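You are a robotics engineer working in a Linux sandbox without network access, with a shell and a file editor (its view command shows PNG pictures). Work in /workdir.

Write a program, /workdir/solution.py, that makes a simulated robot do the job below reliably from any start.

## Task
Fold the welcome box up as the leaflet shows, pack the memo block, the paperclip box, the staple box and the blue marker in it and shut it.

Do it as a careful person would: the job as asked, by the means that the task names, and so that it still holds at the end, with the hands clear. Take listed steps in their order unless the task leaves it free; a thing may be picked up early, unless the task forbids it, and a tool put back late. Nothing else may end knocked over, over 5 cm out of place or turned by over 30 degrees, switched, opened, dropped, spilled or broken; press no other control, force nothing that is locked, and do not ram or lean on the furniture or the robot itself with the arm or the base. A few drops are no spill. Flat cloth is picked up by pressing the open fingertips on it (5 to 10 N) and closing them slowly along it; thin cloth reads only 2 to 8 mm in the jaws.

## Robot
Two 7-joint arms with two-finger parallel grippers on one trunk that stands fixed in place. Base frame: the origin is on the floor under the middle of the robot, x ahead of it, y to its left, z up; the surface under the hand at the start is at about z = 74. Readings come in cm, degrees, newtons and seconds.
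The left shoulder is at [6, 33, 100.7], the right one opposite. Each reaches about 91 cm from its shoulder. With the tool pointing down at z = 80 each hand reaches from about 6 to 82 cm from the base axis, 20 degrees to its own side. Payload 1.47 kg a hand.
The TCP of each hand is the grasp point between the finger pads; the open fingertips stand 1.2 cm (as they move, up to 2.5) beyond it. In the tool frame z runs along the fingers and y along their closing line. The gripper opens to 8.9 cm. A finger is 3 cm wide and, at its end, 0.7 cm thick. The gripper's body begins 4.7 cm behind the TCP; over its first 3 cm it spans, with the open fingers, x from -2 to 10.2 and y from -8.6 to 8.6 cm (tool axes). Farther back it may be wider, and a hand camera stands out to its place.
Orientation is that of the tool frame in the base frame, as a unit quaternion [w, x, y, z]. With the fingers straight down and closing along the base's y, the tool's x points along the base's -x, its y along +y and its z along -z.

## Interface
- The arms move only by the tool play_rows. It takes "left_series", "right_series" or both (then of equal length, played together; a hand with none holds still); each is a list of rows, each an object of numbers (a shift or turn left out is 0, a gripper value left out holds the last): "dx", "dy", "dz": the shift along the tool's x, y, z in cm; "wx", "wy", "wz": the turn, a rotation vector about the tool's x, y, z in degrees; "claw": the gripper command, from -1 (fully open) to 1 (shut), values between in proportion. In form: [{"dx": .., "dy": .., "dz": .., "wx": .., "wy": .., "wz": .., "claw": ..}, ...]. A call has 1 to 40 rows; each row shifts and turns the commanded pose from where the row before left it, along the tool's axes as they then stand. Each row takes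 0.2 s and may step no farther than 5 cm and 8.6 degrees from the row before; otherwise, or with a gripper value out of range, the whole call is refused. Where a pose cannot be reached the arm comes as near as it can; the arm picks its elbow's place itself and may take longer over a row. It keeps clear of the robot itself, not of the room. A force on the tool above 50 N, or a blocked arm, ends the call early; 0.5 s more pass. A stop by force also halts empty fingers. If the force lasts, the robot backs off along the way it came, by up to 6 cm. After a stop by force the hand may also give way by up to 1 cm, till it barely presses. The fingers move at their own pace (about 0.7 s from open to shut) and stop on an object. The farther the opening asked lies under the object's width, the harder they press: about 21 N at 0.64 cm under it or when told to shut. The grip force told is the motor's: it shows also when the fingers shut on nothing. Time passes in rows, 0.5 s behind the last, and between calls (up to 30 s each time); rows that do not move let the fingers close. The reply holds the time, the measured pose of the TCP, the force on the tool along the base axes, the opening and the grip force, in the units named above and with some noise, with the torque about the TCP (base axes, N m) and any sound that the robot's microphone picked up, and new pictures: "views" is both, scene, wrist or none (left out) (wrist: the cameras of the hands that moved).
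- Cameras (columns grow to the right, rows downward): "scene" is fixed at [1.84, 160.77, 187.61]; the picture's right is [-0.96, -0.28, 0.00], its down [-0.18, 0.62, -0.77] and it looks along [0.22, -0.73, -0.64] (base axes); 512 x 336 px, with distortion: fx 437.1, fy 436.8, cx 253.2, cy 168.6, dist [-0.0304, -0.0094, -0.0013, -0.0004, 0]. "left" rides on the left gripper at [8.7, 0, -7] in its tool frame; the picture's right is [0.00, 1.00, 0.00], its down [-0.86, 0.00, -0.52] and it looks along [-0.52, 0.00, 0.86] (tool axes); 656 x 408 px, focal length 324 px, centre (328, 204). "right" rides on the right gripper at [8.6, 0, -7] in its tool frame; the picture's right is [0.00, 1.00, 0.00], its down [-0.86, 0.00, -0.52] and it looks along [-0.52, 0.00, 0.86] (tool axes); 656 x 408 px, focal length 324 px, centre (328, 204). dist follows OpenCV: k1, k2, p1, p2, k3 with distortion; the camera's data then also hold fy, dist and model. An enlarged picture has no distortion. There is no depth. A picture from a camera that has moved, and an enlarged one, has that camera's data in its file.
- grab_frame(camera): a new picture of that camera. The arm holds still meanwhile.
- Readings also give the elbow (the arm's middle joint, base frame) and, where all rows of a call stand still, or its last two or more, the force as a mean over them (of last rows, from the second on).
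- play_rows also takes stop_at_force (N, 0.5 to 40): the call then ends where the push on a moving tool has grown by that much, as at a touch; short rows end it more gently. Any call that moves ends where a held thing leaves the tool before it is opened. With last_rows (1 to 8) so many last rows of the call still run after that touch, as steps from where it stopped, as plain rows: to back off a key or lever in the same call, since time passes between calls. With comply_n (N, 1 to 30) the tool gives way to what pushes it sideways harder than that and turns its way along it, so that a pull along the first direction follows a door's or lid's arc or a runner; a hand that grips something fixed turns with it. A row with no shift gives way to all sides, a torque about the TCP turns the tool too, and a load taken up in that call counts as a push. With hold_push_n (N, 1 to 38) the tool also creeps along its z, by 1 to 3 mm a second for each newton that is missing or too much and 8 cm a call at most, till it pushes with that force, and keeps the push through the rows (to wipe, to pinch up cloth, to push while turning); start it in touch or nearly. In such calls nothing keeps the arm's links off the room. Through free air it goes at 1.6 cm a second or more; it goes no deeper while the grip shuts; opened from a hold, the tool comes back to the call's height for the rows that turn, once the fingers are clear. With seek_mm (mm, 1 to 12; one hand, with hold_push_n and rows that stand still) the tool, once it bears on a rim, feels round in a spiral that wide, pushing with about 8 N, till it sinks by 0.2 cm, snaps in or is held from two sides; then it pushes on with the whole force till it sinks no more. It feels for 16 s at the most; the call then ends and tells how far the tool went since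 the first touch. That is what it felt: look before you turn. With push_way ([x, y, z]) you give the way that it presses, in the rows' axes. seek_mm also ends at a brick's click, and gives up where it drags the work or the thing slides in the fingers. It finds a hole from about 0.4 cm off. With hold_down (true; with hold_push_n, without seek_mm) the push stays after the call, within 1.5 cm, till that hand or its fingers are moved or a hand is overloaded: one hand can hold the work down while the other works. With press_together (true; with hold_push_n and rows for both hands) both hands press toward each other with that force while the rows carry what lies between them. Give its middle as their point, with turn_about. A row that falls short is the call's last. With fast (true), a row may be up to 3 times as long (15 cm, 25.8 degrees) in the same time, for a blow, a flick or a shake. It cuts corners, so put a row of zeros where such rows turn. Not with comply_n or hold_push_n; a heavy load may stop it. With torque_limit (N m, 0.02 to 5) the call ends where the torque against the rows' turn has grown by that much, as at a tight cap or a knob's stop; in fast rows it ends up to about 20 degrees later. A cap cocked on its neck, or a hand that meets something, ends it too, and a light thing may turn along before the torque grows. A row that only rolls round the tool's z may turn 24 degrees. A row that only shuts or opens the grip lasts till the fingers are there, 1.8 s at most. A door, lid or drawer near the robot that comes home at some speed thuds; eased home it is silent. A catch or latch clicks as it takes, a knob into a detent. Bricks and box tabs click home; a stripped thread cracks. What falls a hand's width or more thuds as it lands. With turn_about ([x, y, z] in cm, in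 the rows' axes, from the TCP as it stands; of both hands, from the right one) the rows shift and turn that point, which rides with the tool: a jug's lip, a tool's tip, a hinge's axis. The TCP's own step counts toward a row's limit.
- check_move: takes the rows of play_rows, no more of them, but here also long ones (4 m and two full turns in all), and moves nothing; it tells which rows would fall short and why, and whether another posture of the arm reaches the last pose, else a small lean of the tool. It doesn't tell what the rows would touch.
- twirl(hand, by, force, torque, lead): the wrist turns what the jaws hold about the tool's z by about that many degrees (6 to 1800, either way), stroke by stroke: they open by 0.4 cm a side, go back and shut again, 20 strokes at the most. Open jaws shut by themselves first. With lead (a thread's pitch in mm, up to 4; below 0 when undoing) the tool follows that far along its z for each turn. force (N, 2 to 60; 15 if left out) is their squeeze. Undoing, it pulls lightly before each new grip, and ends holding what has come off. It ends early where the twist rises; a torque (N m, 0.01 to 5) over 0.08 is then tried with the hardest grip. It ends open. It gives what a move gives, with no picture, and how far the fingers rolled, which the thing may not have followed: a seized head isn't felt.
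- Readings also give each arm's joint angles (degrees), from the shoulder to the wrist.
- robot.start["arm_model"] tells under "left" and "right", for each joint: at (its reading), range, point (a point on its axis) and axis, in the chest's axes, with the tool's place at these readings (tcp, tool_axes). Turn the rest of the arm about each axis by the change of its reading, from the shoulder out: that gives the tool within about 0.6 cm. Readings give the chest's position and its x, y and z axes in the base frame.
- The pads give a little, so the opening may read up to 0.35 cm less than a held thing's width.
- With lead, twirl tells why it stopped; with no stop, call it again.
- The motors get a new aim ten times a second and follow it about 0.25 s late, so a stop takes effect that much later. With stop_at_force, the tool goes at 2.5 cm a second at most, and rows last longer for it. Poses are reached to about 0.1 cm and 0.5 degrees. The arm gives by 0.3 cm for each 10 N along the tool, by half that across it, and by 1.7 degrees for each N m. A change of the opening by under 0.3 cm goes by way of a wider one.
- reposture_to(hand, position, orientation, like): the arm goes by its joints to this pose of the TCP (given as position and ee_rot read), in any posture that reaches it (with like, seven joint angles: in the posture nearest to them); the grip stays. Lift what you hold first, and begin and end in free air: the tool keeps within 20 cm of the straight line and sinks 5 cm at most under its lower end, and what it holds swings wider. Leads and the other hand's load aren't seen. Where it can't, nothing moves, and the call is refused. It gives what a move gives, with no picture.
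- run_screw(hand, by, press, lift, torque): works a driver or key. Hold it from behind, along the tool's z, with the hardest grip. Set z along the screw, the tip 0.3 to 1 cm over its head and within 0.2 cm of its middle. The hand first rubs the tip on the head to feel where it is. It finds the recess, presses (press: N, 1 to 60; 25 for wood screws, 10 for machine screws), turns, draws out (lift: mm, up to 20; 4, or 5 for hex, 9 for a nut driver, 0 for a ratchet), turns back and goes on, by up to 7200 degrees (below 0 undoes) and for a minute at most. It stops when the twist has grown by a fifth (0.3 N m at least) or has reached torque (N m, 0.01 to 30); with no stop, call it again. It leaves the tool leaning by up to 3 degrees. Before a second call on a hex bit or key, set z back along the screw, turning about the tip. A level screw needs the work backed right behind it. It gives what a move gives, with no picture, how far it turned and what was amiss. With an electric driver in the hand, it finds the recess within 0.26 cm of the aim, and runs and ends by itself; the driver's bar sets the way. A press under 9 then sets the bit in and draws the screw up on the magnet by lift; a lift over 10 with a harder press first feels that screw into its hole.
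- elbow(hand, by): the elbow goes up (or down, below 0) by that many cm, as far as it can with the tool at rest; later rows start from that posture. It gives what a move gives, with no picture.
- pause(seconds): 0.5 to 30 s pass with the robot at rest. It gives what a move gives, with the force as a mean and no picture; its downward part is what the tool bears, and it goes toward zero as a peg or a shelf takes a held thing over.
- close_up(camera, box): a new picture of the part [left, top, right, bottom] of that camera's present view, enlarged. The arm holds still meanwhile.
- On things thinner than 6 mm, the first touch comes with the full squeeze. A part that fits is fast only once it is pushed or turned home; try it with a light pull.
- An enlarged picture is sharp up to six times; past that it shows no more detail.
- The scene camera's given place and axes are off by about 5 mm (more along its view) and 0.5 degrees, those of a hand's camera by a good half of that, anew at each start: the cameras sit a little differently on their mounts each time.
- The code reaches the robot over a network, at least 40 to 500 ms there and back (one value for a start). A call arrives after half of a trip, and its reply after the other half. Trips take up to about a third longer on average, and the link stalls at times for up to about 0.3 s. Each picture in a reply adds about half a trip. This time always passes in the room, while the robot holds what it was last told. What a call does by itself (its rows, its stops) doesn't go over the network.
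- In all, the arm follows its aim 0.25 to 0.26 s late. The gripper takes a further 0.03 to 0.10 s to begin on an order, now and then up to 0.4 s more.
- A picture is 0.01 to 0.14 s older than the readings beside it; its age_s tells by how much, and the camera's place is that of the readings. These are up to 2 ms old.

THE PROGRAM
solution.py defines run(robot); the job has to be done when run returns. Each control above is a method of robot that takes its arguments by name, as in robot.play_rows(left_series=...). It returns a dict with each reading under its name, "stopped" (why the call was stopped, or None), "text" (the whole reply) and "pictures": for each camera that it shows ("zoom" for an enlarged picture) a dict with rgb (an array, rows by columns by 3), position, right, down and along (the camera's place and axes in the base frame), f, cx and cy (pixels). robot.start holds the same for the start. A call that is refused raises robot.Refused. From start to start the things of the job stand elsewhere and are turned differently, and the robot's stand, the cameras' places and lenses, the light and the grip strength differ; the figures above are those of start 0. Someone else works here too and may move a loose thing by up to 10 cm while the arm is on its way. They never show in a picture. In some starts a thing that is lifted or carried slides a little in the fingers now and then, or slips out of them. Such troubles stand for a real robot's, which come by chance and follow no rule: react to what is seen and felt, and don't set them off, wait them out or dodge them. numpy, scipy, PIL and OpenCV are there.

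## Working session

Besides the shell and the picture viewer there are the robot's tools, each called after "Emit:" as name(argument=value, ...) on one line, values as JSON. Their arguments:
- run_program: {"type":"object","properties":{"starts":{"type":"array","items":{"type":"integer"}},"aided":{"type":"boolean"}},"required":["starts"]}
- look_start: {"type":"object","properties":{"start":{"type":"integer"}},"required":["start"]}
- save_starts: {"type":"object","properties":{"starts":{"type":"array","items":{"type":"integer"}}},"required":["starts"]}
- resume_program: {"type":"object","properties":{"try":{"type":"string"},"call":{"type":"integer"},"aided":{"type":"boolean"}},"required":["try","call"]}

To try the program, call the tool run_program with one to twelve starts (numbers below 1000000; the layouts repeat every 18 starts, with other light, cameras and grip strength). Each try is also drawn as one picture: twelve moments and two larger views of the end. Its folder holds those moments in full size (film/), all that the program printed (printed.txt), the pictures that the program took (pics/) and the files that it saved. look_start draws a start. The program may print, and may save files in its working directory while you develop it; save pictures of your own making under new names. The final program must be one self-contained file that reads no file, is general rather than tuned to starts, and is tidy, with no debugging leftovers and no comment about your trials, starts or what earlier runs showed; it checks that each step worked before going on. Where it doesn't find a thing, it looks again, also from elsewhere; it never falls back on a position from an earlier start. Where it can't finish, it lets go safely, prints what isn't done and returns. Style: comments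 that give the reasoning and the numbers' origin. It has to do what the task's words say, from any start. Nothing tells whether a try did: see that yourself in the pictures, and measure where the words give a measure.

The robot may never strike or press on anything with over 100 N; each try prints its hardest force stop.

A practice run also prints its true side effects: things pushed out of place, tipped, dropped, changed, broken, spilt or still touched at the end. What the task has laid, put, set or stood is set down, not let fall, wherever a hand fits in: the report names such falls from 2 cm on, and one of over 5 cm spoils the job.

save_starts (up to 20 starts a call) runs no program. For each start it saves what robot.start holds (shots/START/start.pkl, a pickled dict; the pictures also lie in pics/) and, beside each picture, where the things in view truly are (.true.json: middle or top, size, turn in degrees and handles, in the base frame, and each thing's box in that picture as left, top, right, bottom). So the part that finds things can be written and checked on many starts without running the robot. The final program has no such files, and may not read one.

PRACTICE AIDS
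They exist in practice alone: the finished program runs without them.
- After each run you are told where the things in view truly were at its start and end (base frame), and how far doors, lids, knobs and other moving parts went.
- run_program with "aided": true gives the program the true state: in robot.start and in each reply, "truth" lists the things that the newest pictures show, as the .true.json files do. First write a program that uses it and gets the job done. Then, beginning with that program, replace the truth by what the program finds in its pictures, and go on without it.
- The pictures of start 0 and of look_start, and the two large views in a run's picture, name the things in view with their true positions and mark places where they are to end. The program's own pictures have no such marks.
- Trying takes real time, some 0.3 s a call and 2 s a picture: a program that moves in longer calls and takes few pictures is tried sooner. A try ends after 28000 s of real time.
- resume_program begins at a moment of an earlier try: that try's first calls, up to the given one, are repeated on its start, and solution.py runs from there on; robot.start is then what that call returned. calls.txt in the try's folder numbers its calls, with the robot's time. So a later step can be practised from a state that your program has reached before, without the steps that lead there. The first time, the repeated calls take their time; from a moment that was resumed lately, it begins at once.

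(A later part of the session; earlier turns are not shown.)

Emit:
run_program(starts=[0,3,8,9,11,12,15,16,17,7], aided=true)

```text
start 0: the program ran to its end; ended at 423 s after 219 calls; force stops 0; side effects: pack is still touched; pack front is still touched; pack inner is still touched; picture: runs/052_start0/film.png
truly, at the start (base frame, cm): welcome box middle [38.1, 29.9, 74.1], turned 23.0 degrees; memo block middle [45.4, -11.5, 75.3], turned -31.0 degrees; welcome box inside top [38.1, 30.0, 74.3], turned 23.0 degrees; paperclip box middle [39.4, -3.8, 75.4], turned -115.0 degrees; staple box middle [36.1, -10.7, 75.3], turned -122.0 degrees; blue marker middle [53.2, -15.4, 75.3], turned 153.0 degrees; green plug middle [61.1, -34.6, 74.6], turned 0.0 degrees; black plug middle [57.2, -36.8, 74.6], turned 0.0 degrees; blue marker cap middle [51.0, -19.6, 75.3], turned 153.0 degrees; welcome box front wall middle [42.7, 19.1, 74.1], turned to -0.0 degrees (shut 90.0, open 0.0); welcome box wall top middle [43.8, 16.4, 74.1], turned to -0.0 degrees (shut 90.0, open 0.0); welcome box left side middle [26.9, 25.1, 74.1], turned to 0.0 degrees (shut 90.0, open 0.0); welcome box left front ear middle [31.5, 14.3, 74.1], turned to -0.0 degrees (shut 90.0, open 0.0); welcome box inner wall middle [45.0, 13.8, 74.1], turned to -0.0 degrees (shut 90.0, open 0.0); welcome box right side middle [49.4, 34.6, 74.1], turned to 0.0 degrees (shut 90.0, open 0.0); welcome box back wall middle [33.6, 40.7, 74.1], turned to -0.0 degrees (shut 90.0, open 0.0)
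truly, at the end (base frame, cm): welcome box middle [30.5, 37.8, 74.1], turned 20.0 degrees; memo block middle [45.4, -11.5, 75.3], turned -31.0 degrees; welcome box inside top [30.4, 38.0, 74.3], turned 20.0 degrees; paperclip box middle [39.4, -3.8, 75.4], turned -115.0 degrees; staple box middle [36.1, -10.7, 75.3], turned -122.0 degrees; blue marker middle [53.2, -15.4, 75.3], turned 153.0 degrees; welcome box inner wall middle [33.3, 30.2, 77.0], turned to 99.7 degrees (shut 90.0, open 0.0); welcome box front wall middle [33.6, 29.2, 76.7], turned to 90.5 degrees (shut 90.0, open 0.0); welcome box wall top middle [33.5, 29.6, 79.4], turned to 71.4 degrees (shut 90.0, open 0.0); welcome box right front ear middle [39.9, 31.9, 76.8], turned to 90.6 degrees (shut 90.0, open 0.0); welcome box left front ear middle [27.1, 27.2, 76.8], turned to 90.6 degrees (shut 90.0, open 0.0); welcome box left side middle [21.4, 34.5, 76.7], turned to 88.7 degrees (shut 90.0, open 0.0); welcome box right side middle [39.6, 41.1, 76.7], turned to 88.7 degrees (shut 90.0, open 0.0); welcome box left back ear middle [21.1, 43.7, 76.8], turned to 91.8 degrees (shut 90.0, open 0.0); welcome box right back ear middle [33.9, 48.4, 76.8], turned to 91.4 degrees (shut 90.0, open 0.0); welcome box back wall middle [26.5, 48.8, 74.2], turned to 0.1 degrees (shut 90.0, open 0.0)
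truly, parts that move: welcome box front wall turns from 90 (shut) to 0 (open) degrees: -0 at the start, -0 to 90.7 on the way, 90.5 at the end; welcome box wall top turns from 90 (shut) to 0 (open) degrees: -0 at the start, -0 to 97.5 on the way, 71.4 at the end; welcome box left side turns from 90 (shut) to 0 (open) degrees: 0 at the start, 0 to 146.8 on the way, 88.7 at the end; welcome box left front ear turns from 90 (shut) to 0 (open) degrees: -0 at the start, -27.9 to 159.8 on the way, 90.6 at the end; welcome box inner wall turns from 90 (shut) to 0 (open) degrees: -0 at the start, -0 to 99.7 on the way, 99.7 at the end; welcome box right side turns from 90 (shut) to 0 (open) degrees: 0 at the start, 0 to 147.7 on the way, 88.7 at the end; welcome box back wall turns from 90 (shut) to 0 (open) degrees: -0 at the start, -0.1 to 0.2 on the way, 0.1 at the end; welcome box right front ear turns from 90 (shut) to 0 (open) degrees: -0 at the start, -32.1 to 161 on the way, 90.6 at the end
FAILED latch 219

start 3: the program ran to its end; ended at 964 s after 551 calls; force stops 0; side effects: none; picture: runs/052_start3/film.png
truly, at the start (base frame, cm): welcome box middle [40.0, 8.8, 74.1], turned 13.0 degrees; memo block middle [46.4, -31.4, 75.3], turned -114.0 degrees; welcome box inside top [40.0, 8.9, 74.3], turned 13.0 degrees; paperclip box middle [53.3, -24.5, 75.4], turned 162.0 degrees; staple box middle [46.1, -22.1, 75.3], turned 155.0 degrees; blue marker middle [43.5, -39.7, 75.3], turned 71.0 degrees; welcome box front wall middle [42.7, -2.7, 74.1], turned to -0.0 degrees (shut 90.0, open 0.0); welcome box right side middle [51.9, 11.5, 74.1], turned to 0.0 degrees (shut 90.0, open 0.0); welcome box right front ear middle [54.5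, 0.1, 74.1], turned to -0.0 degrees (shut 90.0, open 0.0); welcome box wall top middle [43.3, -5.5, 74.1], turned to -0.0 degrees (shut 90.0, open 0.0); welcome box leaflet middle [67.3, 15.6, 87.3], turned -89.0 degrees; welcome box inner wall middle [44.0, -8.2, 74.1], turned to -0.0 degrees (shut 90.0, open 0.0); blue marker cap middle [39.0, -38.1, 75.3], turned 71.0 degrees; welcome box back wall middle [37.3, 20.2, 74.1], turned to -0.0 degrees (shut 90.0, open 0.0); welcome box left side middle [28.1, 6.0, 74.1], turned to 0.0 degrees (shut 90.0, open 0.0); welcome box right back ear middle [49.2, 22.9, 74.1], turned to 0.0 degrees (shut 90.0, open 0.0)
truly, at the end (base frame, cm): welcome box middle [38.9, 22.1, 74.1], turned 13.0 degrees; welcome box wall top middle [40.9, 13.5, 79.3], turned to 89.8 degrees (shut 90.0, open 0.0); welcome box lid flap middle [40.7, 14.3, 77.4], turned to 87.8 degrees (shut 90.0, open 0.0); welcome box front wall middle [41.0, 13.2, 76.7], turned to 89.4 degrees (shut 90.0, open 0.0); welcome box inner wall middle [40.8, 13.9, 76.7], turned to 89.4 degrees (shut 90.0, open 0.0); welcome box lid middle [38.7, 22.8, 79.4], turned to 91.8 degrees (shut 90.0, open 0.0); welcome box leaflet middle [67.3, 15.6, 87.3], turned -89.0 degrees; welcome box left lid wing middle [30.1, 20.5, 77.4], turned to 97.2 degrees (shut 90.0, open 0.0); welcome box right lid wing middle [47.5, 24.5, 77.4], turned to 97.1 degrees (shut 90.0, open 0.0); welcome box right back ear middle [43.5, 32.3, 76.7], turned to 89.5 degrees (shut 90.0, open 0.0); welcome box left side middle [29.5, 20.0, 76.7], turned to 90.1 degrees (shut 90.0, open 0.0); welcome box right side middle [48.3, 24.3, 76.7], turned to 90.3 degrees (shut 90.0, open 0.0); welcome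 box back wall middle [36.8, 31.2, 76.7], turned to 87.5 degrees (shut 90.0, open 0.0)
truly, parts that move: welcome box front wall turns from 90 (shut) to 0 (open) degrees: -0 at the start, -0 to 90.8 on the way, 89.4 at the end; welcome box right side turns from 90 (shut) to 0 (open) degrees: 0 at the start, 0 to 152.2 on the way, 90.3 at the end; welcome box right front ear turns from 90 (shut) to 0 (open) degrees: -0 at the start, -50.1 to 159.7 on the way, 89.6 at the end; welcome box wall top turns from 90 (shut) to 0 (open) degrees: -0 at the start, -0.1 to 97.6 on the way, 89.8 at the end; welcome box inner wall turns from 90 (shut) to 0 (open) degrees: -0 at the start, -0 to 110.1 on the way, 89.4 at the end; welcome box back wall turns from 90 (shut) to 0 (open) degrees: -0 at the start, -0 to 90.8 on the way, 87.5 at the end; welcome box left side turns from 90 (shut) to 0 (open) degrees: 0 at the start, 0 to 148.6 on the way, 90.1 at the end; welcome box right back ear turns from 90 (shut) to 0 (open) degrees: 0 at the start, -50.1 to 159.3 on the way, 89.5 at the end

start 8: the program ran to its end; ended at 55 s after 42 calls; force stops 0; side effects: pack is still touched; picture: runs/052_start8/film.png
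truly, at the start (base frame, cm): welcome box middle [38.3, 21.5, 74.1], turned -20.0 degrees; memo block middle [34.6, -21.5, 75.3], turned -128.0 degrees; welcome box inside top [38.3, 21.6, 74.3], turned -20.0 degrees; paperclip box middle [42.9, -16.4, 75.4], turned 148.0 degrees; staple box middle [36.4, -12.4, 75.3], turned 141.0 degrees; blue marker middle [29.8, -28.8, 75.3], turned 57.0 degrees; welcome box right side middle [49.8, 17.3, 74.1], turned to 0.0 degrees (shut 90.0, open 0.0); welcome box right front ear middle [45.8, 6.3, 74.1], turned to -0.0 degrees (shut 90.0, open 0.0); welcome box front wall middle [34.3, 10.4, 74.1], turned to -0.0 degrees (shut 90.0, open 0.0); welcome box wall top middle [33.3, 7.7, 74.1], turned to -0.0 degrees (shut 90.0, open 0.0); welcome box leaflet middle [69.7, 10.9, 87.3], turned -107.0 degrees; welcome box inner wall middle [32.3, 5.1, 74.1], turned to -0.0 degrees (shut 90.0, open 0.0); stationery tray middle [34.8, -21.1, 74.7], turned 144.0 degrees; blue marker cap middle [25.8, -26.2, 75.3], turned 57.0 degrees; welcome box right back ear middle [53.7, 28.3, 74.1], turned to 0.0 degrees (shut 90.0, open 0.0); welcome box back wall middle [42.2, 32.5, 74.1], turned to -0.0 degrees (shut 90.0, open 0.0)
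truly, at the end (base frame, cm): welcome box middle [38.3, 21.5, 74.1], turned -20.0 degrees; memo block middle [34.6, -21.5, 75.3], turned -128.0 degrees; welcome box inside top [38.3, 21.6, 74.3], turned -20.0 degrees; paperclip box middle [42.9, -16.4, 75.4], turned 148.0 degrees; staple box middle [36.4, -12.4, 75.3], turned 141.0 degrees; blue marker middle [29.8, -28.8, 75.3], turned 57.0 degrees; welcome box back wall middle [42.2, 32.5, 74.1], turned to 0.1 degrees (shut 90.0, open 0.0); welcome box right side middle [49.8, 17.3, 74.1], turned to 0.1 degrees (shut 90.0, open 0.0); welcome box right back ear middle [53.7, 28.3, 74.1], turned to 0.1 degrees (shut 90.0, open 0.0); welcome box left side middle [26.8, 25.6, 74.2], turned to 0.1 degrees (shut 90.0, open 0.0); welcome box left back ear middle [30.8, 36.6, 74.2], turned to 0.1 degrees (shut 90.0, open 0.0); welcome box front wall middle [34.3, 10.4, 74.2], turned to -0.0 degrees (shut 90.0, open 0.0); welcome box lid middle [46.0, 43.0, 74.2], turned to -0.1 degrees (shut 90.0, open 0.0); welcome box wall top middle [33.3, 7.7, 74.2], turned to -0.0 degrees (shut 90.0, open 0.0); welcome box right front ear middle [45.8, 6.3, 74.2], turned to -0.0 degrees (shut 90.0, open 0.0); welcome box left lid wing middle [35.6, 47.2, 74.2], turned to 0.0 degrees (shut 90.0, open 0.0)
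truly, parts that move: welcome box right side turns from 90 (shut) to 0 (open) degrees: 0 at the start, 0 to 0.1 on the way, 0.1 at the end; welcome box right front ear turns from 90 (shut) to 0 (open) degrees: -0 at the start, -0 to -0 on the way, -0 at the end; welcome box front wall turns from 90 (shut) to 0 (open) degrees: -0 at the start, -0 to -0 on the way, -0 at the end; welcome box wall top turns from 90 (shut) to 0 (open) degrees: -0 at the start, -0 to -0 on the way, -0 at the end; welcome box inner wall turns from 90 (shut) to 0 (open) degrees: -0 at the start, -0 to -0 on the way, -0 at the end; welcome box right back ear turns from 90 (shut) to 0 (open) degrees: 0 at the start, 0 to 0.1 on the way, 0.1 at the end; welcome box back wall turns from 90 (shut) to 0 (open) degrees: -0 at the start, -0 to 0.1 on the way, 0.1 at the end; welcome box lid turns from 90 (shut) to 0 (open) degrees: 0 at the start, -0.1 to 0 on the way, -0.1 at the end
FAILED the right arm can't reach its work 42

start 9: the program ran to its end; ended at 502 s after 256 calls; force stops 1, the hardest at 50 N; side effects: pack is still touched; pack front is still touched; pack flap is still touched; picture: runs/052_start9/film.png
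truly, at the start (base frame, cm): welcome box middle [39.0, 11.4, 74.1], turned 12.0 degrees; memo block middle [42.2, -28.1, 75.3], turned 38.0 degrees; welcome box inside top [39.0, 11.5, 74.3], turned 12.0 degrees; paperclip box middle [32.8, -30.9, 75.4], turned -46.0 degrees; staple box middle [38.1, -36.5, 75.3], turned -53.0 degrees; blue marker middle [48.6, -22.2, 75.3], turned -138.0 degrees; welcome box wall top middle [42.1, -2.9, 74.1], turned to -0.0 degrees (shut 90.0, open 0.0); welcome box front wall middle [41.5, -0.1, 74.1], turned to -0.0 degrees (shut 90.0, open 0.0); welcome box inner wall middle [42.7, -5.7, 74.1], turned to -0.0 degrees (shut 90.0, open 0.0); welcome box right front ear middle [53.4, 2.4, 74.1], turned to -0.0 degrees (shut 90.0, open 0.0); welcome box right side middle [51.0, 13.9, 74.1], turned to 0.0 degrees (shut 90.0, open 0.0); welcome box left front ear middle [29.6, -2.7, 74.1], turned to -0.0 degrees (shut 90.0, open 0.0); red plug middle [45.5, -56.8, 74.6], turned 0.0 degrees; welcome box leaflet middle [69.2, 15.3, 87.3], turned -86.0 degrees; blue plug middle [53.3, -47.8, 74.6], turned 0.0 degrees; welcome box left side middle [27.1, 8.8, 74.1], turned to 0.0 degrees (shut 90.0, open 0.0)
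truly, at the end (base frame, cm): welcome box middle [35.3, 21.5, 74.2], turned 16.0 degrees; memo block middle [42.2, -28.1, 75.3], turned 38.0 degrees; welcome box inside top [35.2, 21.7, 74.4], turned 16.0 degrees; paperclip box middle [32.8, -30.9, 75.4], turned -46.0 degrees; staple box middle [38.1, -36.5, 75.3], turned -53.0 degrees; blue marker middle [48.6, -22.2, 75.3], turned -138.0 degrees; welcome box lid flap middle [26.4, 52.4, 82.5], turned to 6.5 degrees (shut 90.0, open 0.0); welcome box left side middle [26.0, 18.8, 76.8], turned to 89.7 degrees (shut 90.0, open 0.0); welcome box right side middle [44.5, 24.2, 76.8], turned to 90.1 degrees (shut 90.0, open 0.0); welcome box left back ear middle [26.3, 27.9, 76.8], turned to 93.7 degrees (shut 90.0, open 0.0); welcome box right back ear middle [39.4, 31.7, 76.8], turned to 92.6 degrees (shut 90.0, open 0.0); welcome box inner wall middle [37.6, 13.4, 76.7], turned to 87.9 degrees (shut 90.0, open 0.0); welcome box back wall middle [32.0, 32.7, 74.8], turned to 10.8 degrees (shut 90.0, open 0.0); welcome box wall top middle [37.7, 13.0, 79.2], turned to 91.3 degrees (shut 90.0, open 0.0); welcome box lid middle [29.1, 42.9, 78.4], turned to 10.1 degrees (shut 90.0, open 0.0); welcome box left lid wing middle [18.3, 40.1, 78.5], turned to 0.1 degrees (shut 90.0, open 0.0)
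truly, parts that move: welcome box wall top turns from 90 (shut) to 0 (open) degrees: -0 at the start, -0 to 98.2 on the way, 91.3 at the end; welcome box front wall turns from 90 (shut) to 0 (open) degrees: -0 at the start, -0 to 90.6 on the way, 89.4 at the end; welcome box inner wall turns from 90 (shut) to 0 (open) degrees: -0 at the start, -0 to 108.6 on the way, 87.9 at the end; welcome box right front ear turns from 90 (shut) to 0 (open) degrees: -0 at the start, -39.1 to 160.2 on the way, 89.6 at the end; welcome box right side turns from 90 (shut) to 0 (open) degrees: 0 at the start, 0 to 149.4 on the way, 90.1 at the end; welcome box left front ear turns from 90 (shut) to 0 (open) degrees: -0 at the start, -29.7 to 159.8 on the way, 89.6 at the end; welcome box left side turns from 90 (shut) to 0 (open) degrees: 0 at the start, 0 to 147.2 on the way, 89.7 at the end; welcome box right lid wing turns from 90 (shut) to 0 (open) degrees: 0 at the start, 0 to 0.1 on the way, 0.1 at the end
FAILED the right arm was stopped 256

start 11: the program ran to its end; ended at 793 s after 555 calls; force stops 0; side effects: none; picture: runs/052_start11/film.png
truly, at the start (base frame, cm): welcome box middle [40.8, 19.8, 74.1], turned -17.0 degrees; memo block middle [34.6, -21.6, 75.3], turned 70.0 degrees; welcome box inside top [40.8, 19.9, 74.3], turned -17.0 degrees; paperclip box middle [28.2, -29.0, 75.4], turned -14.0 degrees; staple box middle [35.6, -30.9, 75.3], turned -21.0 degrees; blue marker middle [36.9, -13.2, 75.3], turned -106.0 degrees; welcome box right side middle [52.4, 16.1, 74.1], turned to 0.0 degrees (shut 90.0, open 0.0); welcome box front wall middle [37.3, 8.6, 74.1], turned to -0.0 degrees (shut 90.0, open 0.0); welcome box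 right front ear middle [48.9, 4.9, 74.1], turned to -0.0 degrees (shut 90.0, open 0.0); welcome box wall top middle [36.4, 5.8, 74.1], turned to -0.0 degrees (shut 90.0, open 0.0); welcome box inner wall middle [35.6, 3.1, 74.1], turned to -0.0 degrees (shut 90.0, open 0.0); welcome box back wall middle [44.2, 31.0, 74.1], turned to -0.0 degrees (shut 90.0, open 0.0); welcome box leaflet middle [68.8, 9.1, 87.3], turned -103.0 degrees; stationery tray middle [34.5, -22.1, 74.7], turned -18.0 degrees; welcome box left side middle [29.1, 23.4, 74.1], turned to 0.0 degrees (shut 90.0, open 0.0); welcome box right back ear middle [55.9, 27.3, 74.1], turned to 0.0 degrees (shut 90.0, open 0.0)
truly, at the end (base frame, cm): welcome box inside top [41.8, 23.0, 74.3], turned 18.0 degrees; welcome box wall top middle [44.6, 14.4, 79.3], turned to 88.4 degrees (shut 90.0, open 0.0); welcome box lid flap middle [44.4, 15.2, 77.4], turned to 87.8 degrees (shut 90.0, open 0.0); welcome box front wall middle [44.7, 14.1, 76.7], turned to 89.4 degrees (shut 90.0, open 0.0); welcome box inner wall middle [44.5, 14.8, 76.8], turned to 90.8 degrees (shut 90.0, open 0.0); welcome box leaflet middle [68.8, 9.1, 87.3], turned -103.0 degrees; welcome box lid middle [41.7, 23.5, 79.4], turned to 91.8 degrees (shut 90.0, open 0.0); welcome box back wall middle [39.0, 31.6, 76.7], turned to 87.5 degrees (shut 90.0, open 0.0); welcome box left lid wing middle [33.1, 20.3, 77.4], turned to 90.8 degrees (shut 90.0, open 0.0); welcome box left side middle [32.7, 19.8, 76.7], turned to 89.9 degrees (shut 90.0, open 0.0); welcome box right lid wing middle [50.5, 26.0, 77.4], turned to 89.6 degrees (shut 90.0, open 0.0); welcome box right side middle [51.1, 25.8, 76.7], turned to 89.9 degrees (shut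 90.0, open 0.0); stationery tray middle [34.5, -22.1, 74.7], turned -18.0 degrees
truly, parts that move: welcome box right side turns from 90 (shut) to 0 (open) degrees: 0 at the start, 0 to 155 on the way, 89.9 at the end; welcome box front wall turns from 90 (shut) to 0 (open) degrees: -0 at the start, -0 to 90.7 on the way, 89.4 at the end; welcome box right front ear turns from 90 (shut) to 0 (open) degrees: -0 at the start, -59.4 to 161.9 on the way, 89.6 at the end; welcome box wall top turns from 90 (shut) to 0 (open) degrees: -0 at the start, -0 to 97.5 on the way, 88.4 at the end; welcome box inner wall turns from 90 (shut) to 0 (open) degrees: -0 at the start, -0 to 108.8 on the way, 90.8 at the end; welcome box back wall turns from 90 (shut) to 0 (open) degrees: -0 at the start, -0 to 90.7 on the way, 87.5 at the end; welcome box left side turns from 90 (shut) to 0 (open) degrees: 0 at the start, 0 to 145.9 on the way, 89.9 at the end; welcome box right back ear turns from 90 (shut) to 0 (open) degrees: 0 at the start, -59.4 to 161.3 on the way, 95.8 at the end

start 12: the program ran to its end; ended at 995 s after 569 calls; force stops 0; side effects: none; picture: runs/052_start12/film.png
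truly, at the start (base frame, cm): welcome box middle [48.9, 20.3, 74.1], turned -8.0 degrees; memo block middle [57.3, -15.0, 75.3], turned -172.0 degrees; welcome box inside top [48.9, 20.5, 74.3], turned -8.0 degrees; paperclip box middle [66.9, -17.1, 75.4], turned 104.0 degrees; staple box middle [65.0, -9.7, 75.3], turned 97.0 degrees; blue marker middle [48.8, -16.9, 75.3], turned 13.0 degrees; blue marker cap middle [47.8, -12.2, 75.3], turned 13.0 degrees; welcome box front wall middle [47.3, 8.7, 74.1], turned to -0.0 degrees (shut 90.0, open 0.0); welcome box wall top middle [47.0, 5.8, 74.1], turned to -0.0 degrees (shut 90.0, open 0.0); welcome box left front ear middle [35.2, 10.3, 74.1], turned to -0.0 degrees (shut 90.0, open 0.0); stationery tray middle [57.8, -14.9, 74.7], turned 100.0 degrees; welcome box inner wall middle [46.6, 3.0, 74.1], turned to -0.0 degrees (shut 90.0, open 0.0); welcome box left side middle [36.8, 21.9, 74.1], turned to 0.0 degrees (shut 90.0, open 0.0); welcome box right front ear middle [59.4, 7.0, 74.1], turned to -0.0 degrees (shut 90.0, open 0.0); welcome box right side middle [61.0, 18.7, 74.1], turned to 0.0 degrees (shut 90.0, open 0.0); welcome box back wall middle [50.4, 31.9, 74.1], turned to -0.0 degrees (shut 90.0, open 0.0)
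truly, at the end (base frame, cm): welcome box middle [48.6, 17.3, 74.1], turned 19.0 degrees; welcome box inside top [48.5, 17.5, 74.3], turned 19.0 degrees; welcome box wall top middle [51.4, 8.9, 79.3], turned to 89.9 degrees (shut 90.0, open 0.0); welcome box lid flap middle [51.2, 9.7, 77.3], turned to 87.6 degrees (shut 90.0, open 0.0); welcome box front wall middle [51.5, 8.6, 76.7], turned to 89.4 degrees (shut 90.0, open 0.0); welcome box inner wall middle [51.3, 9.3, 76.7], turned to 89.3 degrees (shut 90.0, open 0.0); stationery tray middle [57.8, -14.9, 74.7], turned 100.0 degrees; welcome box back wall middle [45.5, 26.1, 76.7], turned to 87.5 degrees (shut 90.0, open 0.0); welcome box lid middle [48.3, 18.0, 79.3], turned to 92.1 degrees (shut 90.0, open 0.0); welcome box left lid wing middle [39.7, 14.6, 77.3], turned to 89.7 degrees (shut 90.0, open 0.0); welcome box left side middle [39.4, 14.2, 76.7], turned to 90.0 degrees (shut 90.0, open 0.0); welcome box right lid wing middle [56.9, 20.6, 77.3], turned to 96.3 degrees (shut 90.0, open 0.0); welcome box right side middle [57.6, 20.4, 76.7], turned to 91.1 degrees (shut 90.0, open 0.0); welcome box leaflet middle [75.1, 23.2, 87.3], turned -94.0 degrees
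truly, parts that move: welcome box front wall turns from 90 (shut) to 0 (open) degrees: -0 at the start, -0 to 90.8 on the way, 89.4 at the end; welcome box wall top turns from 90 (shut) to 0 (open) degrees: -0 at the start, -0 to 98.3 on the way, 89.9 at the end; welcome box left front ear turns from 90 (shut) to 0 (open) degrees: -0 at the start, -41.2 to 160.2 on the way, 89.6 at the end; welcome box inner wall turns from 90 (shut) to 0 (open) degrees: -0 at the start, -0 to 109.7 on the way, 89.3 at the end; welcome box left side turns from 90 (shut) to 0 (open) degrees: 0 at the start, 0 to 149.8 on the way, 90 at the end; welcome box right front ear turns from 90 (shut) to 0 (open) degrees: -0 at the start, -55.3 to 160.4 on the way, 89.6 at the end; welcome box right side turns from 90 (shut) to 0 (open) degrees: 0 at the start, 0 to 153.7 on the way, 91.1 at the end; welcome box back wall turns from 90 (shut) to 0 (open) degrees: -0 at the start, -2.4 to 90.8 on the way, 87.5 at the end

start 15: the program ran to its end; ended at 891 s after 570 calls; force stops 0; side effects: none; picture: runs/052_start15/film.png
truly, at the start (base frame, cm): welcome box middle [56.7, 21.8, 74.1], turned 1.0 degrees; memo block middle [61.3, -23.2, 75.3], turned -45.0 degrees; welcome box inside top [56.7, 22.0, 74.3], turned 1.0 degrees; paperclip box middle [57.4, -14.2, 75.4], turned -129.0 degrees; staple box middle [52.5, -20.1, 75.3], turned -136.0 degrees; blue marker middle [68.0, -28.9, 75.3], turned 139.0 degrees; welcome box left front ear middle [44.8, 9.7, 74.1], turned to -0.0 degrees (shut 90.0, open 0.0); welcome box front wall middle [57.0, 10.1, 74.1], turned to -0.0 degrees (shut 90.0, open 0.0); welcome box wall top middle [57.1, 7.2, 74.1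], turned to -0.0 degrees (shut 90.0, open 0.0); welcome box inner wall middle [57.2, 4.3, 74.1], turned to -0.0 degrees (shut 90.0, open 0.0); welcome box left side middle [44.5, 21.5, 74.1], turned to 0.0 degrees (shut 90.0, open 0.0); stationery tray middle [61.0, -22.8, 74.7], turned -133.0 degrees; blue marker cap middle [64.8, -32.5, 75.3], turned 139.0 degrees; welcome box right front ear middle [69.2, 10.3, 74.1], turned to -0.0 degrees (shut 90.0, open 0.0); welcome box left back ear middle [44.3, 33.2, 74.1], turned to 0.0 degrees (shut 90.0, open 0.0); welcome box right side middle [69.0, 22.1, 74.1], turned to 0.0 degrees (shut 90.0, open 0.0)
truly, at the end (base frame, cm): welcome box middle [53.9, 12.3, 74.1], turned 10.0 degrees; welcome box inside top [53.9, 12.5, 74.3], turned 10.0 degrees; welcome box wall top middle [55.5, 3.6, 79.3], turned to 89.2 degrees (shut 90.0, open 0.0); welcome box lid flap middle [55.3, 4.4, 77.3], turned to 87.8 degrees (shut 90.0, open 0.0); welcome box front wall middle [55.5, 3.3, 76.7], turned to 89.4 degrees (shut 90.0, open 0.0); welcome box inner wall middle [55.4, 4.0, 76.8], turned to 90.0 degrees (shut 90.0, open 0.0); welcome box back wall middle [52.2, 21.4, 76.7], turned to 87.5 degrees (shut 90.0, open 0.0); welcome box lid middle [53.8, 13.0, 79.3], turned to 91.8 degrees (shut 90.0, open 0.0); welcome box left lid wing middle [45.0, 11.1, 77.4], turned to 95.4 degrees (shut 90.0, open 0.0); stationery tray middle [61.0, -22.8, 74.7], turned -133.0 degrees; welcome box left side middle [44.4, 10.6, 76.7], turned to 89.7 degrees (shut 90.0, open 0.0); welcome box right lid wing middle [62.7, 14.3, 77.4], turned to 94.6 degrees (shut 90.0, open 0.0); welcome box right side middle [63.4, 14.0, 76.7], turned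 to 90.2 degrees (shut 90.0, open 0.0); welcome box leaflet middle [82.9, 21.5, 87.3], turned -83.0 degrees
truly, parts that move: welcome box left front ear turns from 90 (shut) to 0 (open) degrees: -0 at the start, -34.2 to 159.7 on the way, 89.6 at the end; welcome box front wall turns from 90 (shut) to 0 (open) degrees: -0 at the start, -0 to 90.9 on the way, 89.4 at the end; welcome box wall top turns from 90 (shut) to 0 (open) degrees: -0 at the start, -0 to 97.7 on the way, 89.2 at the end; welcome box inner wall turns from 90 (shut) to 0 (open) degrees: -0 at the start, -0 to 109.8 on the way, 90 at the end; welcome box left side turns from 90 (shut) to 0 (open) degrees: 0 at the start, 0 to 148.2 on the way, 89.7 at the end; welcome box right front ear turns from 90 (shut) to 0 (open) degrees: -0 at the start, -48.4 to 160.4 on the way, 89.6 at the end; welcome box left back ear turns from 90 (shut) to 0 (open) degrees: 0 at the start, -34.1 to 159.8 on the way, 93.8 at the end; welcome box right side turns from 90 (shut) to 0 (open) degrees: 0 at the start, 0 to 151.8 on the way, 90.2 at the end

start 16: the program ran to its end; ended at 826 s after 573 calls; force stops 0; side effects: none; picture: runs/052_start16/film.png
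truly, at the start (base frame, cm): welcome box middle [51.0, 27.9, 74.1], turned 1.0 degrees; memo block middle [44.6, -19.8, 75.3], turned -98.0 degrees; welcome box inside top [51.0, 28.0, 74.3], turned 1.0 degrees; paperclip box middle [49.4, -11.2, 75.4], turned 178.0 degrees; staple box middle [41.7, -10.9, 75.3], turned 171.0 degrees; blue marker middle [44.1, -28.5, 75.3], turned 86.0 degrees; stationery tray middle [44.7, -19.3, 74.7], turned 174.0 degrees; blue marker cap middle [39.3, -28.2, 75.3], turned 87.0 degrees; welcome box front wall middle [51.2, 16.1, 74.1], turned to -0.0 degrees (shut 90.0, open 0.0); welcome box left front ear middle [39.0, 16.0, 74.1], turned to -0.0 degrees (shut 90.0, open 0.0); welcome box wall top middle [51.2, 13.3, 74.1], turned to -0.0 degrees (shut 90.0, open 0.0); welcome box left side middle [38.8, 27.7, 74.1], turned to 0.0 degrees (shut 90.0, open 0.0); welcome box inner wall middle [51.2, 10.4, 74.1], turned to -0.0 degrees (shut 90.0, open 0.0); welcome box right front ear middle [63.4, 16.3, 74.1], turned to -0.0 degrees (shut 90.0, open 0.0); blue plug middle [63.3, -32.8, 74.6], turned 0.0 degrees; welcome box right side middle [63.2, 28.0, 74.1], turned to 0.0 degrees (shut 90.0, open 0.0)
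truly, at the end (base frame, cm): welcome box middle [49.3, 18.5, 74.1], turned 12.0 degrees; welcome box inside top [49.3, 18.7, 74.3], turned 12.0 degrees; welcome box wall top middle [51.1, 9.9, 79.3], turned to 89.7 degrees (shut 90.0, open 0.0); welcome box lid flap middle [50.9, 10.7, 77.3], turned to 87.6 degrees (shut 90.0, open 0.0); welcome box front wall middle [51.2, 9.6, 76.7], turned to 89.4 degrees (shut 90.0, open 0.0); welcome box inner wall middle [51.0, 10.3, 76.7], turned to 89.5 degrees (shut 90.0, open 0.0); welcome box back wall middle [47.4, 27.6, 76.7], turned to 87.5 degrees (shut 90.0, open 0.0); welcome box lid middle [49.1, 19.2, 79.3], turned to 92.0 degrees (shut 90.0, open 0.0); stationery tray middle [44.7, -19.3, 74.7], turned 174.0 degrees; welcome box left lid wing middle [40.3, 17.0, 77.3], turned to 93.3 degrees (shut 90.0, open 0.0); welcome box left side middle [39.8, 16.6, 76.7], turned to 89.9 degrees (shut 90.0, open 0.0); welcome box right lid wing middle [58.1, 20.8, 77.3], turned to 92.7 degrees (shut 90.0, open 0.0); welcome box right side middle [58.7, 20.5, 76.7], turned to 90.7 degrees (shut 90.0, open 0.0); welcome box leaflet middle [75.9, 22.3, 87.3], turned -91.0 degrees
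truly, parts that move: welcome box front wall turns from 90 (shut) to 0 (open) degrees: -0 at the start, -0 to 90.7 on the way, 89.4 at the end; welcome box left front ear turns from 90 (shut) to 0 (open) degrees: -0 at the start, -31.8 to 160.1 on the way, 89.6 at the end; welcome box wall top turns from 90 (shut) to 0 (open) degrees: -0 at the start, -0 to 97.6 on the way, 89.7 at the end; welcome box left side turns from 90 (shut) to 0 (open) degrees: 0 at the start, 0 to 147.6 on the way, 89.9 at the end; welcome box inner wall turns from 90 (shut) to 0 (open) degrees: -0 at the start, -0 to 109 on the way, 89.5 at the end; welcome box right front ear turns from 90 (shut) to 0 (open) degrees: -0 at the start, -52.9 to 159.7 on the way, 89.6 at the end; welcome box right side turns from 90 (shut) to 0 (open) degrees: 0 at the start, 0 to 153.1 on the way, 90.7 at the end; welcome box back wall turns from 90 (shut) to 0 (open) degrees: -0 at the start, -0 to 90.7 on the way, 87.5 at the end

start 17: the program ran to its end; ended at 143 s after 77 calls; force stops 0; side effects: pack is still touched; picture: runs/052_start17/film.png
truly, at the start (base frame, cm): welcome box middle [48.1, 29.4, 74.1], turned -7.0 degrees; memo block middle [47.8, -12.1, 75.3], turned -172.0 degrees; welcome box inside top [48.1, 29.6, 74.3], turned -7.0 degrees; paperclip box middle [57.4, -14.3, 75.4], turned 104.0 degrees; staple box middle [55.5, -6.9, 75.3], turned 97.0 degrees; blue marker middle [39.3, -14.0, 75.3], turned 13.0 degrees; welcome box front wall middle [46.7, 17.8, 74.1], turned to -0.0 degrees (shut 90.0, open 0.0); welcome box wall top middle [46.3, 14.9, 74.1], turned to -0.0 degrees (shut 90.0, open 0.0); welcome box left front ear middle [34.5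, 19.3, 74.1], turned to -0.0 degrees (shut 90.0, open 0.0); blue marker cap middle [38.3, -9.3, 75.3], turned 13.0 degrees; welcome box inner wall middle [45.9, 12.1, 74.1], turned to -0.0 degrees (shut 90.0, open 0.0); stationery tray middle [48.3, -12.0, 74.7], turned 100.0 degrees; welcome box left side middle [36.0, 31.0, 74.1], turned to 0.0 degrees (shut 90.0, open 0.0); welcome box right front ear middle [58.8, 16.2, 74.1], turned to -0.0 degrees (shut 90.0, open 0.0); welcome box right side middle [60.2, 27.9, 74.1], turned to 0.0 degrees (shut 90.0, open 0.0); welcome box back wall middle [49.6, 41.1, 74.1], turned to -0.0 degrees (shut 90.0, open 0.0)
truly, at the end (base frame, cm): welcome box middle [45.5, 36.3, 74.1], turned -7.0 degrees; memo block middle [47.8, -12.1, 75.3], turned -172.0 degrees; welcome box inside top [45.5, 36.4, 74.3], turned -7.0 degrees; paperclip box middle [57.4, -14.3, 75.4], turned 104.0 degrees; staple box middle [55.5, -6.9, 75.3], turned 97.0 degrees; blue marker middle [39.3, -14.0, 75.3], turned 13.0 degrees; welcome box front wall middle [44.1, 24.6, 74.2], turned to 0.1 degrees (shut 90.0, open 0.0); welcome box wall top middle [43.8, 21.8, 74.2], turned to -0.0 degrees (shut 90.0, open 0.0); welcome box left side middle [35.8, 37.4, 76.7], turned to 89.5 degrees (shut 90.0, open 0.0); welcome box left front ear middle [33.4, 26.1, 76.7], turned to -21.7 degrees (shut 90.0, open 0.0); welcome box inner wall middle [43.4, 18.9, 74.2], turned to -0.0 degrees (shut 90.0, open 0.0); welcome box right side middle [57.6, 34.9, 74.2], turned to 0.1 degrees (shut 90.0, open 0.0); welcome box right front ear middle [56.2, 23.2, 74.2], turned to 0.0 degrees (shut 90.0, open 0.0); welcome box back wall middle [46.8, 47.9, 74.1],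 turned to 0.0 degrees (shut 90.0, open 0.0); welcome box left back ear middle [36.1, 48.9, 76.7], turned to -21.7 degrees (shut 90.0, open 0.0); welcome box right back ear middle [58.9, 46.5, 74.2], turned to 0.1 degrees (shut 90.0, open 0.0)
truly, parts that move: welcome box front wall turns from 90 (shut) to 0 (open) degrees: -0 at the start, -0 to 0.1 on the way, 0.1 at the end; welcome box wall top turns from 90 (shut) to 0 (open) degrees: -0 at the start, -0 to -0 on the way, -0 at the end; welcome box left front ear turns from 90 (shut) to 0 (open) degrees: -0 at the start, -42.9 to -0 on the way, -21.7 at the end; welcome box inner wall turns from 90 (shut) to 0 (open) degrees: -0 at the start, -0 to -0 on the way, -0 at the end; welcome box left side turns from 90 (shut) to 0 (open) degrees: 0 at the start, 0 to 150.3 on the way, 89.5 at the end; welcome box right front ear turns from 90 (shut) to 0 (open) degrees: -0 at the start, -0 to -0 on the way, 0 at the end; welcome box right side turns from 90 (shut) to 0 (open) degrees: 0 at the start, 0 to 0.1 on the way, 0.1 at the end; welcome box back wall turns from 90 (shut) to 0 (open) degrees: -0 at the start, -0 to 0.2 on the way, 0 at the end
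FAILED the right arm was stopped 77

start 7: the program ran to its end; ended at 879 s after 417 calls; force stops 0; side effects: pack staples is still touched; memo block was let fall 4 cm into its place; picture: runs/052_start7/film.png
truly, at the start (base frame, cm): welcome box middle [49.1, 7.3, 74.1], turned 17.0 degrees; memo block middle [44.2, -32.7, 75.3], turned -52.0 degrees; welcome box inside top [49.1, 7.5, 74.3], turned 17.0 degrees; paperclip box middle [41.3, -23.3, 75.4], turned -136.0 degrees; staple box middle [35.8, -28.6, 75.3], turned -143.0 degrees; blue marker middle [50.1, -39.1, 75.3], turned 132.0 degrees; stationery tray middle [43.9, -32.3, 74.7], turned -140.0 degrees; blue marker cap middle [46.6, -42.3, 75.3], turned 133.0 degrees; welcome box front wall middle [52.5, -3.9, 74.1], turned to -0.0 degrees (shut 90.0, open 0.0); welcome box left side middle [37.4, 3.9, 74.1], turned to 0.0 degrees (shut 90.0, open 0.0); welcome box left front ear middle [40.8, -7.4, 74.1], turned to -0.0 degrees (shut 90.0, open 0.0); welcome box wall top middle [53.3, -6.7, 74.1], turned to -0.0 degrees (shut 90.0, open 0.0); welcome box inner wall middle [54.1, -9.4, 74.1], turned to -0.0 degrees (shut 90.0, open 0.0); welcome box back wall middle [45.8, 18.6, 74.1], turned to -0.0 degrees (shut 90.0, open 0.0); blue plug middle [58.3, -52.8, 74.6], turned 0.0 degrees; welcome box right side middle [60.8, 10.8, 74.1], turned to 0.0 degrees (shut 90.0, open 0.0)
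truly, at the end (base frame, cm): welcome box middle [40.4, 28.9, 74.1], turned 15.0 degrees; memo block middle [44.8, -17.5, 75.9], turned -95.0 degrees; welcome box inside top [40.4, 29.1, 74.3], turned 15.0 degrees; paperclip box middle [35.5, 25.4, 75.3], turned -165.0 degrees; staple box middle [45.6, 27.1, 82.5], turned -165.0 degrees; blue marker middle [50.1, -39.1, 75.3], turned 132.0 degrees; welcome box wall top middle [42.8, 20.4, 79.3], turned to 88.9 degrees (shut 90.0, open 0.0); welcome box right side middle [49.8, 31.5, 76.7], turned to 89.2 degrees (shut 90.0, open 0.0); welcome box right front ear middle [49.3, 22.1, 76.7], turned to 89.6 degrees (shut 90.0, open 0.0); welcome box inner wall middle [42.7, 20.7, 76.8], turned to 90.2 degrees (shut 90.0, open 0.0); welcome box front wall middle [42.8, 20.0, 76.7], turned to 89.4 degrees (shut 90.0, open 0.0); welcome box right back ear middle [44.7, 39.2, 76.7], turned to 90.8 degrees (shut 90.0, open 0.0); welcome box left side middle [31.1, 26.4, 76.7], turned to 89.7 degrees (shut 90.0, open 0.0); welcome box back wall middle [37.5, 39.8, 75.6], turned to 34.6 degrees (shut 90.0, open 0.0); welcome box left back ear middle [31.6, 35.5, 76.7], turned to 91.7 degrees (shut 90.0, open 0.0); welcome box lid flap middle [33.3, 55.1, 88.6], turned to 75.4 degrees (shut 90.0, open 0.0)
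truly, parts that move: welcome box front wall turns from 90 (shut) to 0 (open) degrees: -0 at the start, -0 to 90.6 on the way, 89.4 at the end; welcome box left side turns from 90 (shut) to 0 (open) degrees: 0 at the start, 0 to 146 on the way, 89.7 at the end; welcome box left front ear turns from 90 (shut) to 0 (open) degrees: -0 at the start, -27.4 to 172 on the way, 89.6 at the end; welcome box wall top turns from 90 (shut) to 0 (open) degrees: -0 at the start, -0 to 98 on the way, 88.9 at the end; welcome box inner wall turns from 90 (shut) to 0 (open) degrees: -0 at the start, -0 to 109.1 on the way, 90.2 at the end; welcome box back wall turns from 90 (shut) to 0 (open) degrees: -0 at the start, -0 to 90.5 on the way, 34.6 at the end; welcome box right side turns from 90 (shut) to 0 (open) degrees: 0 at the start, 0 to 146.8 on the way, 89.2 at the end; welcome box right front ear turns from 90 (shut) to 0 (open) degrees: -0 at the start, -27.9 to 160.7 on the way, 89.6 at the end
FAILED the right arm was stopped 417
```

```bash
cd /workdir; cat o.sh lg.py sh2.py; for s in 0 8 9 17 7; do echo "== $s"; tail -n 12 runs/052_start$s/out.txt | cut -c1-220; done
```

```text
# o.sh [N]: out.txt of the last N runs
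for d in $(ls -d runs/*|tail -${1:-1}); do echo "== $d"; cat $d/out.txt | sed -E 's/ +/ /g' | cut -c1-${2:-220}; done; date
import sys,glob,pickle,numpy as np
r,_,st=sys.argv[1].partition('s')
run=sorted(glob.glob(f'/workdir/runs/{int(r):03d}_start{st or "*"}'))[0]
log=pickle.load(open(run+'/log.pkl','rb'))
for a in sys.argv[2:]:
  lo,_,hi=a.rstrip('t').partition('-')
  for n in range(int(lo),int(hi or lo)+1):
    e=log[n-1]; r=e['r']
    kw={k:(v if 'series' not in k else len(v)) for k,v in e['kw'].items() if k not in('position','orientation','like','push_way')}
    print(e['n'],e['name'],kw,r.get('t'),'|',(r.get('stopped') or '')[:90])
    if e['name'] not in('check_move','grab_frame'):
      for s in('left','right'):
        if s+'_series' in kw or kw.get('hand')==s or a.endswith('t'): print('   ',s[0],r[s+'_position'],r[s+'_force'],r[s+'_ft_torque'],r[s+'_width'],*([r[s+'_joint angles']] if a.endswith('t') else []))
import sys,glob,cv2,numpy as np,re,pickle
# sh2.py cols run:pic ...   (run may be 40s6); pic = log number, fN film, -k
cols=int(sys.argv[1]); I=[]
for a in sys.argv[2:]:
    r,p=a.split(':'); r,_,st=r.partition('s')
    run=sorted(glob.glob(f'/workdir/runs/{int(r):03d}_start{st or "*"}'))[0]; log=None
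    for q in p.split(','):
        if q[0]=='f': ims=[(f.split('/')[-1][:-4],cv2.imread(f)) for f in glob.glob(f'{run}/film/{int(q[1:]):02d}_*.png')]
        else:
            log=log or pickle.load(open(run+'/log.pkl','rb'))
            e=[e for e in log if e['r'].get('pictures')][int(q)] if q[0]=='-' else log[int(q)-1]
            ims=[(f"{e['n']}{k}",np.ascontiguousarray(v['rgb'][...,::-1])) for k,v in e['r']['pictures'].items()]
        for n,im in ims:
            im=cv2.resize(im,(656,408)); im=(255*(im/255.)**0.7).astype('u1')
            cv2.putText(im,r+':'+n,(5,20),0,0.7,(0,0,255),2); I.append(im)
while len(I)%cols: I.append(I[0]*0)
g=np.vstack([np.hstack(I[i:i+cols]) for i in range(0,len(I),cols)])
if g.shape[1]>1400: g=cv2.resize(g,None,fx=1400/g.shape[1],fy=1400/g.shape[1],interpolation=cv2.INTER_AREA)
cv2.imwrite('/workdir/v/a.png',g)
== 0
173 ear done FFE=93 FBE=92 NBE=92 FS=88 NS=87 NFE=-13 box[31.3, 36.2, 74.1],20.0,0 r [ 7.19 -7.11 11.36] F[0. 0. 0.]
  ease 0 0.0
178 near front ear FBE=92 NBE=92 FS=88 NS=87 NFE=-13 FFE=93 box[31.3, 36.2, 74.1],20.0,0 r [-15.12 -14.83  11.69] F[ 0. -0.  0.]
185 ear done NFE=90 FBE=92 NBE=92 FS=88 NS=85 FFE=93 box[31.3, 36.2, 74.1],20.0,0 r [-7.39 -7.   11.32] F[ 0.  0. -0.]
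192 front NS=85 NBE=92 FS=88 FBE=92 NFE=90 FFE=92 box[31.3, 36.2, 74.1],20.0,0 r [  0.06 -22.29  10.26] F[-0.  1. -0.]
201 front free IW=1 NS=85 WT=5 FS=88 FW=46 NFE=90 NBE=92 FFE=92 FBE=92 box[30.8, 38.0, 74.1],21.0,0 r [ -0.36 -21.2   10.49] F[-1. -0. -1.]
209 upright IW=3 WT=8 FW=84 NS=85 FFE=92 NFE=90 FS=88 NBE=92 FBE=92 box[30.8, 38.0, 74.1],21.0,0 r [  0.09 -13.51   8.25] F[-1. -1.  0.]
211 over WT=24 IW=13 FW=91 FFE=93 NFE=92 NS=85 FS=88 NBE=92 FBE=92 box[30.8, 38.0, 74.1],21.0,0 r [  0.   -10.37   7.51] F[-1. -2.  4.]
213 over WT=76 IW=13 FW=91 FFE=95 NFE=96 NS=87 FS=88 NBE=92 FBE=92 box[30.8, 38.0, 74.1],21.0,0 r [ 0.04 -8.25  6.54] F[-1. -1.  3.]
215 rolled WT=97 IW=48 FW=90 FFE=91 NFE=91 NS=90 FS=90 NBE=92 FBE=92 box[30.8, 38.0, 74.1],21.0,0 r [ 0.09 -8.37  5.05] F[-2. -7. 10.]
219 latched 1.78 False IW=100 FW=90 WT=72 FFE=91 NFE=91 NS=89 FS=89 NBE=92 FBE=91 box[30.5, 37.8, 74.1],20.0,0 r [ 0.09 -8.41  3.28] F[ 3.  3. 12.]
FAILED latch
== 8
5 survey  box[38.3, 21.5, 74.1],-20.0,0 l [ 1.03 18.49 35.95] F[-1.  0.  0.]
6 survey  box[38.3, 21.5, 74.1],-20.0,0 r [ 17.72 -35.21  36.  ] F[-1. -0.  0.]
12 calib  box[38.3, 21.5, 74.1],-20.0,0 r [ -0.24 -14.92  24.1 ] F[-1.  1. -1.]
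17 calib  box[38.3, 21.5, 74.1],-20.0,0 r [ 1.99 -5.   22.14] F[-0.  1. -1.]
23 calib  box[38.3, 21.5, 74.1],-20.0,0 l [-0.11 15.2  23.94] F[ 0. -0. -1.]
28 calib  box[38.3, 21.5, 74.1],-20.0,0 l [ 1.94  4.93 21.8 ] F[ 0.  1. -0.]
34 hold  box[38.3, 21.5, 74.1],-20.0,0 l [ 0.92  5.42 11.06] F[ 0. -0. -0.]
   check 4 right hand would fall short: row 3 (row 3: the arm would meet the other arm; short by 0.5 cm and 6.0 degrees; another posture of the arm reaches the last pose)
FAILED the right arm can't reach its work
== 9
216 rolled WT=98 IW=44 FW=90 FFE=91 NFE=91 NBE=94 FBE=93 NS=90 FS=90 box[35.0, 22.0, 74.1],16.0,0 r [-0.02 -8.01  4.97] F[-1.  1.  8.]
220 latched 0.93 False IW=109 FW=90 WT=72 NFE=90 FFE=90 NBE=94 FBE=93 NS=90 FS=90 box[35.0, 22.0, 74.1],16.0,0 r [-0.15 -8.89  2.91] F[-1.  2.  1.]
   * 223  0.001], [0.0, 1.0, 0.0007], [-0.001, -0.0007, 1.0]] heard: click, click
224 pressed True WT=94 FW=91 IW=86 FFE=91 NFE=91 NBE=94 FBE=93 NS=90 FS=90 box[35.0, 22.0, 74.1],16.0,0 r [-0.03 -8.79  7.75] F[-13.  -8.  29.]
228 pinched 0.97 FW=90 IW=87 WT=93 NFE=90 FFE=90 NBE=94 FBE=93 NS=90 FS=90 box[35.0, 21.9, 74.1],16.0,0 r [-0.2  -8.83  3.2 ] F[0. 2. 0.]
   ! 229 stopped in row 3 (left hand): the held thing left the tool; the commanded pose is now the measured one
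  place [  0.     0.     0.     5.28   5.28 -27.06]
232 carried FW=90 IW=87 WT=93 NFE=90 FFE=90 NS=90 FS=90 NBE=94 FBE=93 box[35.1, 21.8, 74.2],16.0,0 r [-0.19 -8.84  3.2 ] F[0. 0. 0.]
239 tilted FW=90 IW=87 WT=93 NFE=90 FFE=90 NS=90 FS=90 NBE=94 lid=-1 box[35.1, 21.5, 76.0],16.0,12 l [-0.02 40.41 11.76] F[-0. -0.  0.]
253 hold flap=10 NBE=94 FBE=93 WT=92 FS=90 NS=90 lid=7 IW=87 BW=6 FW=90 box[35.3, 21.2, 74.9],16.0,4 r [ 0.07  1.45 10.91] F[-1. -0.  0.]
   ! 256 stopped in row 4 (right hand): the force on the tool passed its limit at 50 N (the readings are from after the stop); the commanded pose is now the me
FAILED the right arm was stopped
== 17
44 near side  box[48.2, 29.4, 74.1],-7.0,0 r [-17.22  -3.46  10.26] F[ 0. -0.  0.]
  held 146.46437607486345 [-8.77 -2.31  6.39]
   ! 54 stopped in row 3 (right hand): the held thing left the tool; the commanded pose is now the measured one
56 done NS=90 NBE=-22 NFE=-22 box[48.3, 29.4, 74.1],-7.0,0 r [-13.19  -3.45  13.09] F[ 0. -0. -0.]
  place [-4.5   6.    0.    1.39  3.83 -5.03]
   ! 57 stopped in row 3 (left hand): the held thing left the tool; the commanded pose is now the measured one
64 pinch NS=89 NFE=-22 NBE=-22 box[47.7, 29.3, 74.1],-7.0,0 r [-9.15 -2.03 11.06] F[ 0.  0. -0.]
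  meant [44.56 35.9  74.  ] -7.0
69 carried NS=90 NFE=-22 NBE=-22 box[45.2, 35.9, 74.2],-7.0,0 r [-9.58 -1.92  4.52] F[-0.  0.  0.]
73 hold NS=90 NFE=-22 NBE=-22 box[45.2, 35.9, 74.2],-7.0,0 r [-1.3  -5.62 10.94] F[-1.  1.  1.]
   ! 77 stopped in row 3 (right hand): the arm was blocked; the commanded pose is now the measured one
FAILED the right arm was stopped
== 7
  set [-0.17 -1.45  2.76] [ 0.   -1.6   2.93] [ 0.5  0.7 -0.2]
392 packed WT=89 FW=89 NS=90 FS=89 flap=75 NBE=92 fwing=95 FBE=91 BW=35 lid=-1 nwing=100 box[40.4, 28.9, 74.1],15.0,0 r [ -1.3  -11.16  12.72] F[-1.  0.  0.]
  at [ -8.49 -46.38   2.2 ]
398 paperclip box flap=75 fwing=95 lid=-1 nwing=100 FBE=91 BW=35 NBE=92 FS=89 box[40.4, 28.9, 74.1],15.0,0 r [-12.75 -50.71  10.84] F[-1. -0.  1.]
  width 5.99
  set [-5.44 -2.05  2.8 ] [-5.3  -2.    2.77] [-0.2  0.6  0.1]
407 packed NS=90 WT=89 IW=90 FW=89 NBE=92 FS=89 BW=35 FBE=91 flap=75 nwing=100 box[40.4, 28.9, 74.1],15.0,0 r [-5.28 -2.24 12.68] F[-1. -0.  0.]
  at [-5.64 -2.11  1.3 ]
413 staple box flap=75 fwing=95 lid=-1 nwing=100 FBE=91 BW=35 NBE=92 FS=89 box[40.4, 28.9, 74.1],15.0,0 r [-19.4  -54.3   10.65] F[-0. -1. -0.]
  width 6.61
   * 417 s far as the arm can: row 17 (row 17: the arm is stretched; short by 1.2 cm and 0.0 degrees) right joints allow a turn about the tool's z of: [130.0, -220.0] ch
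FAILED the right arm was stopped
```

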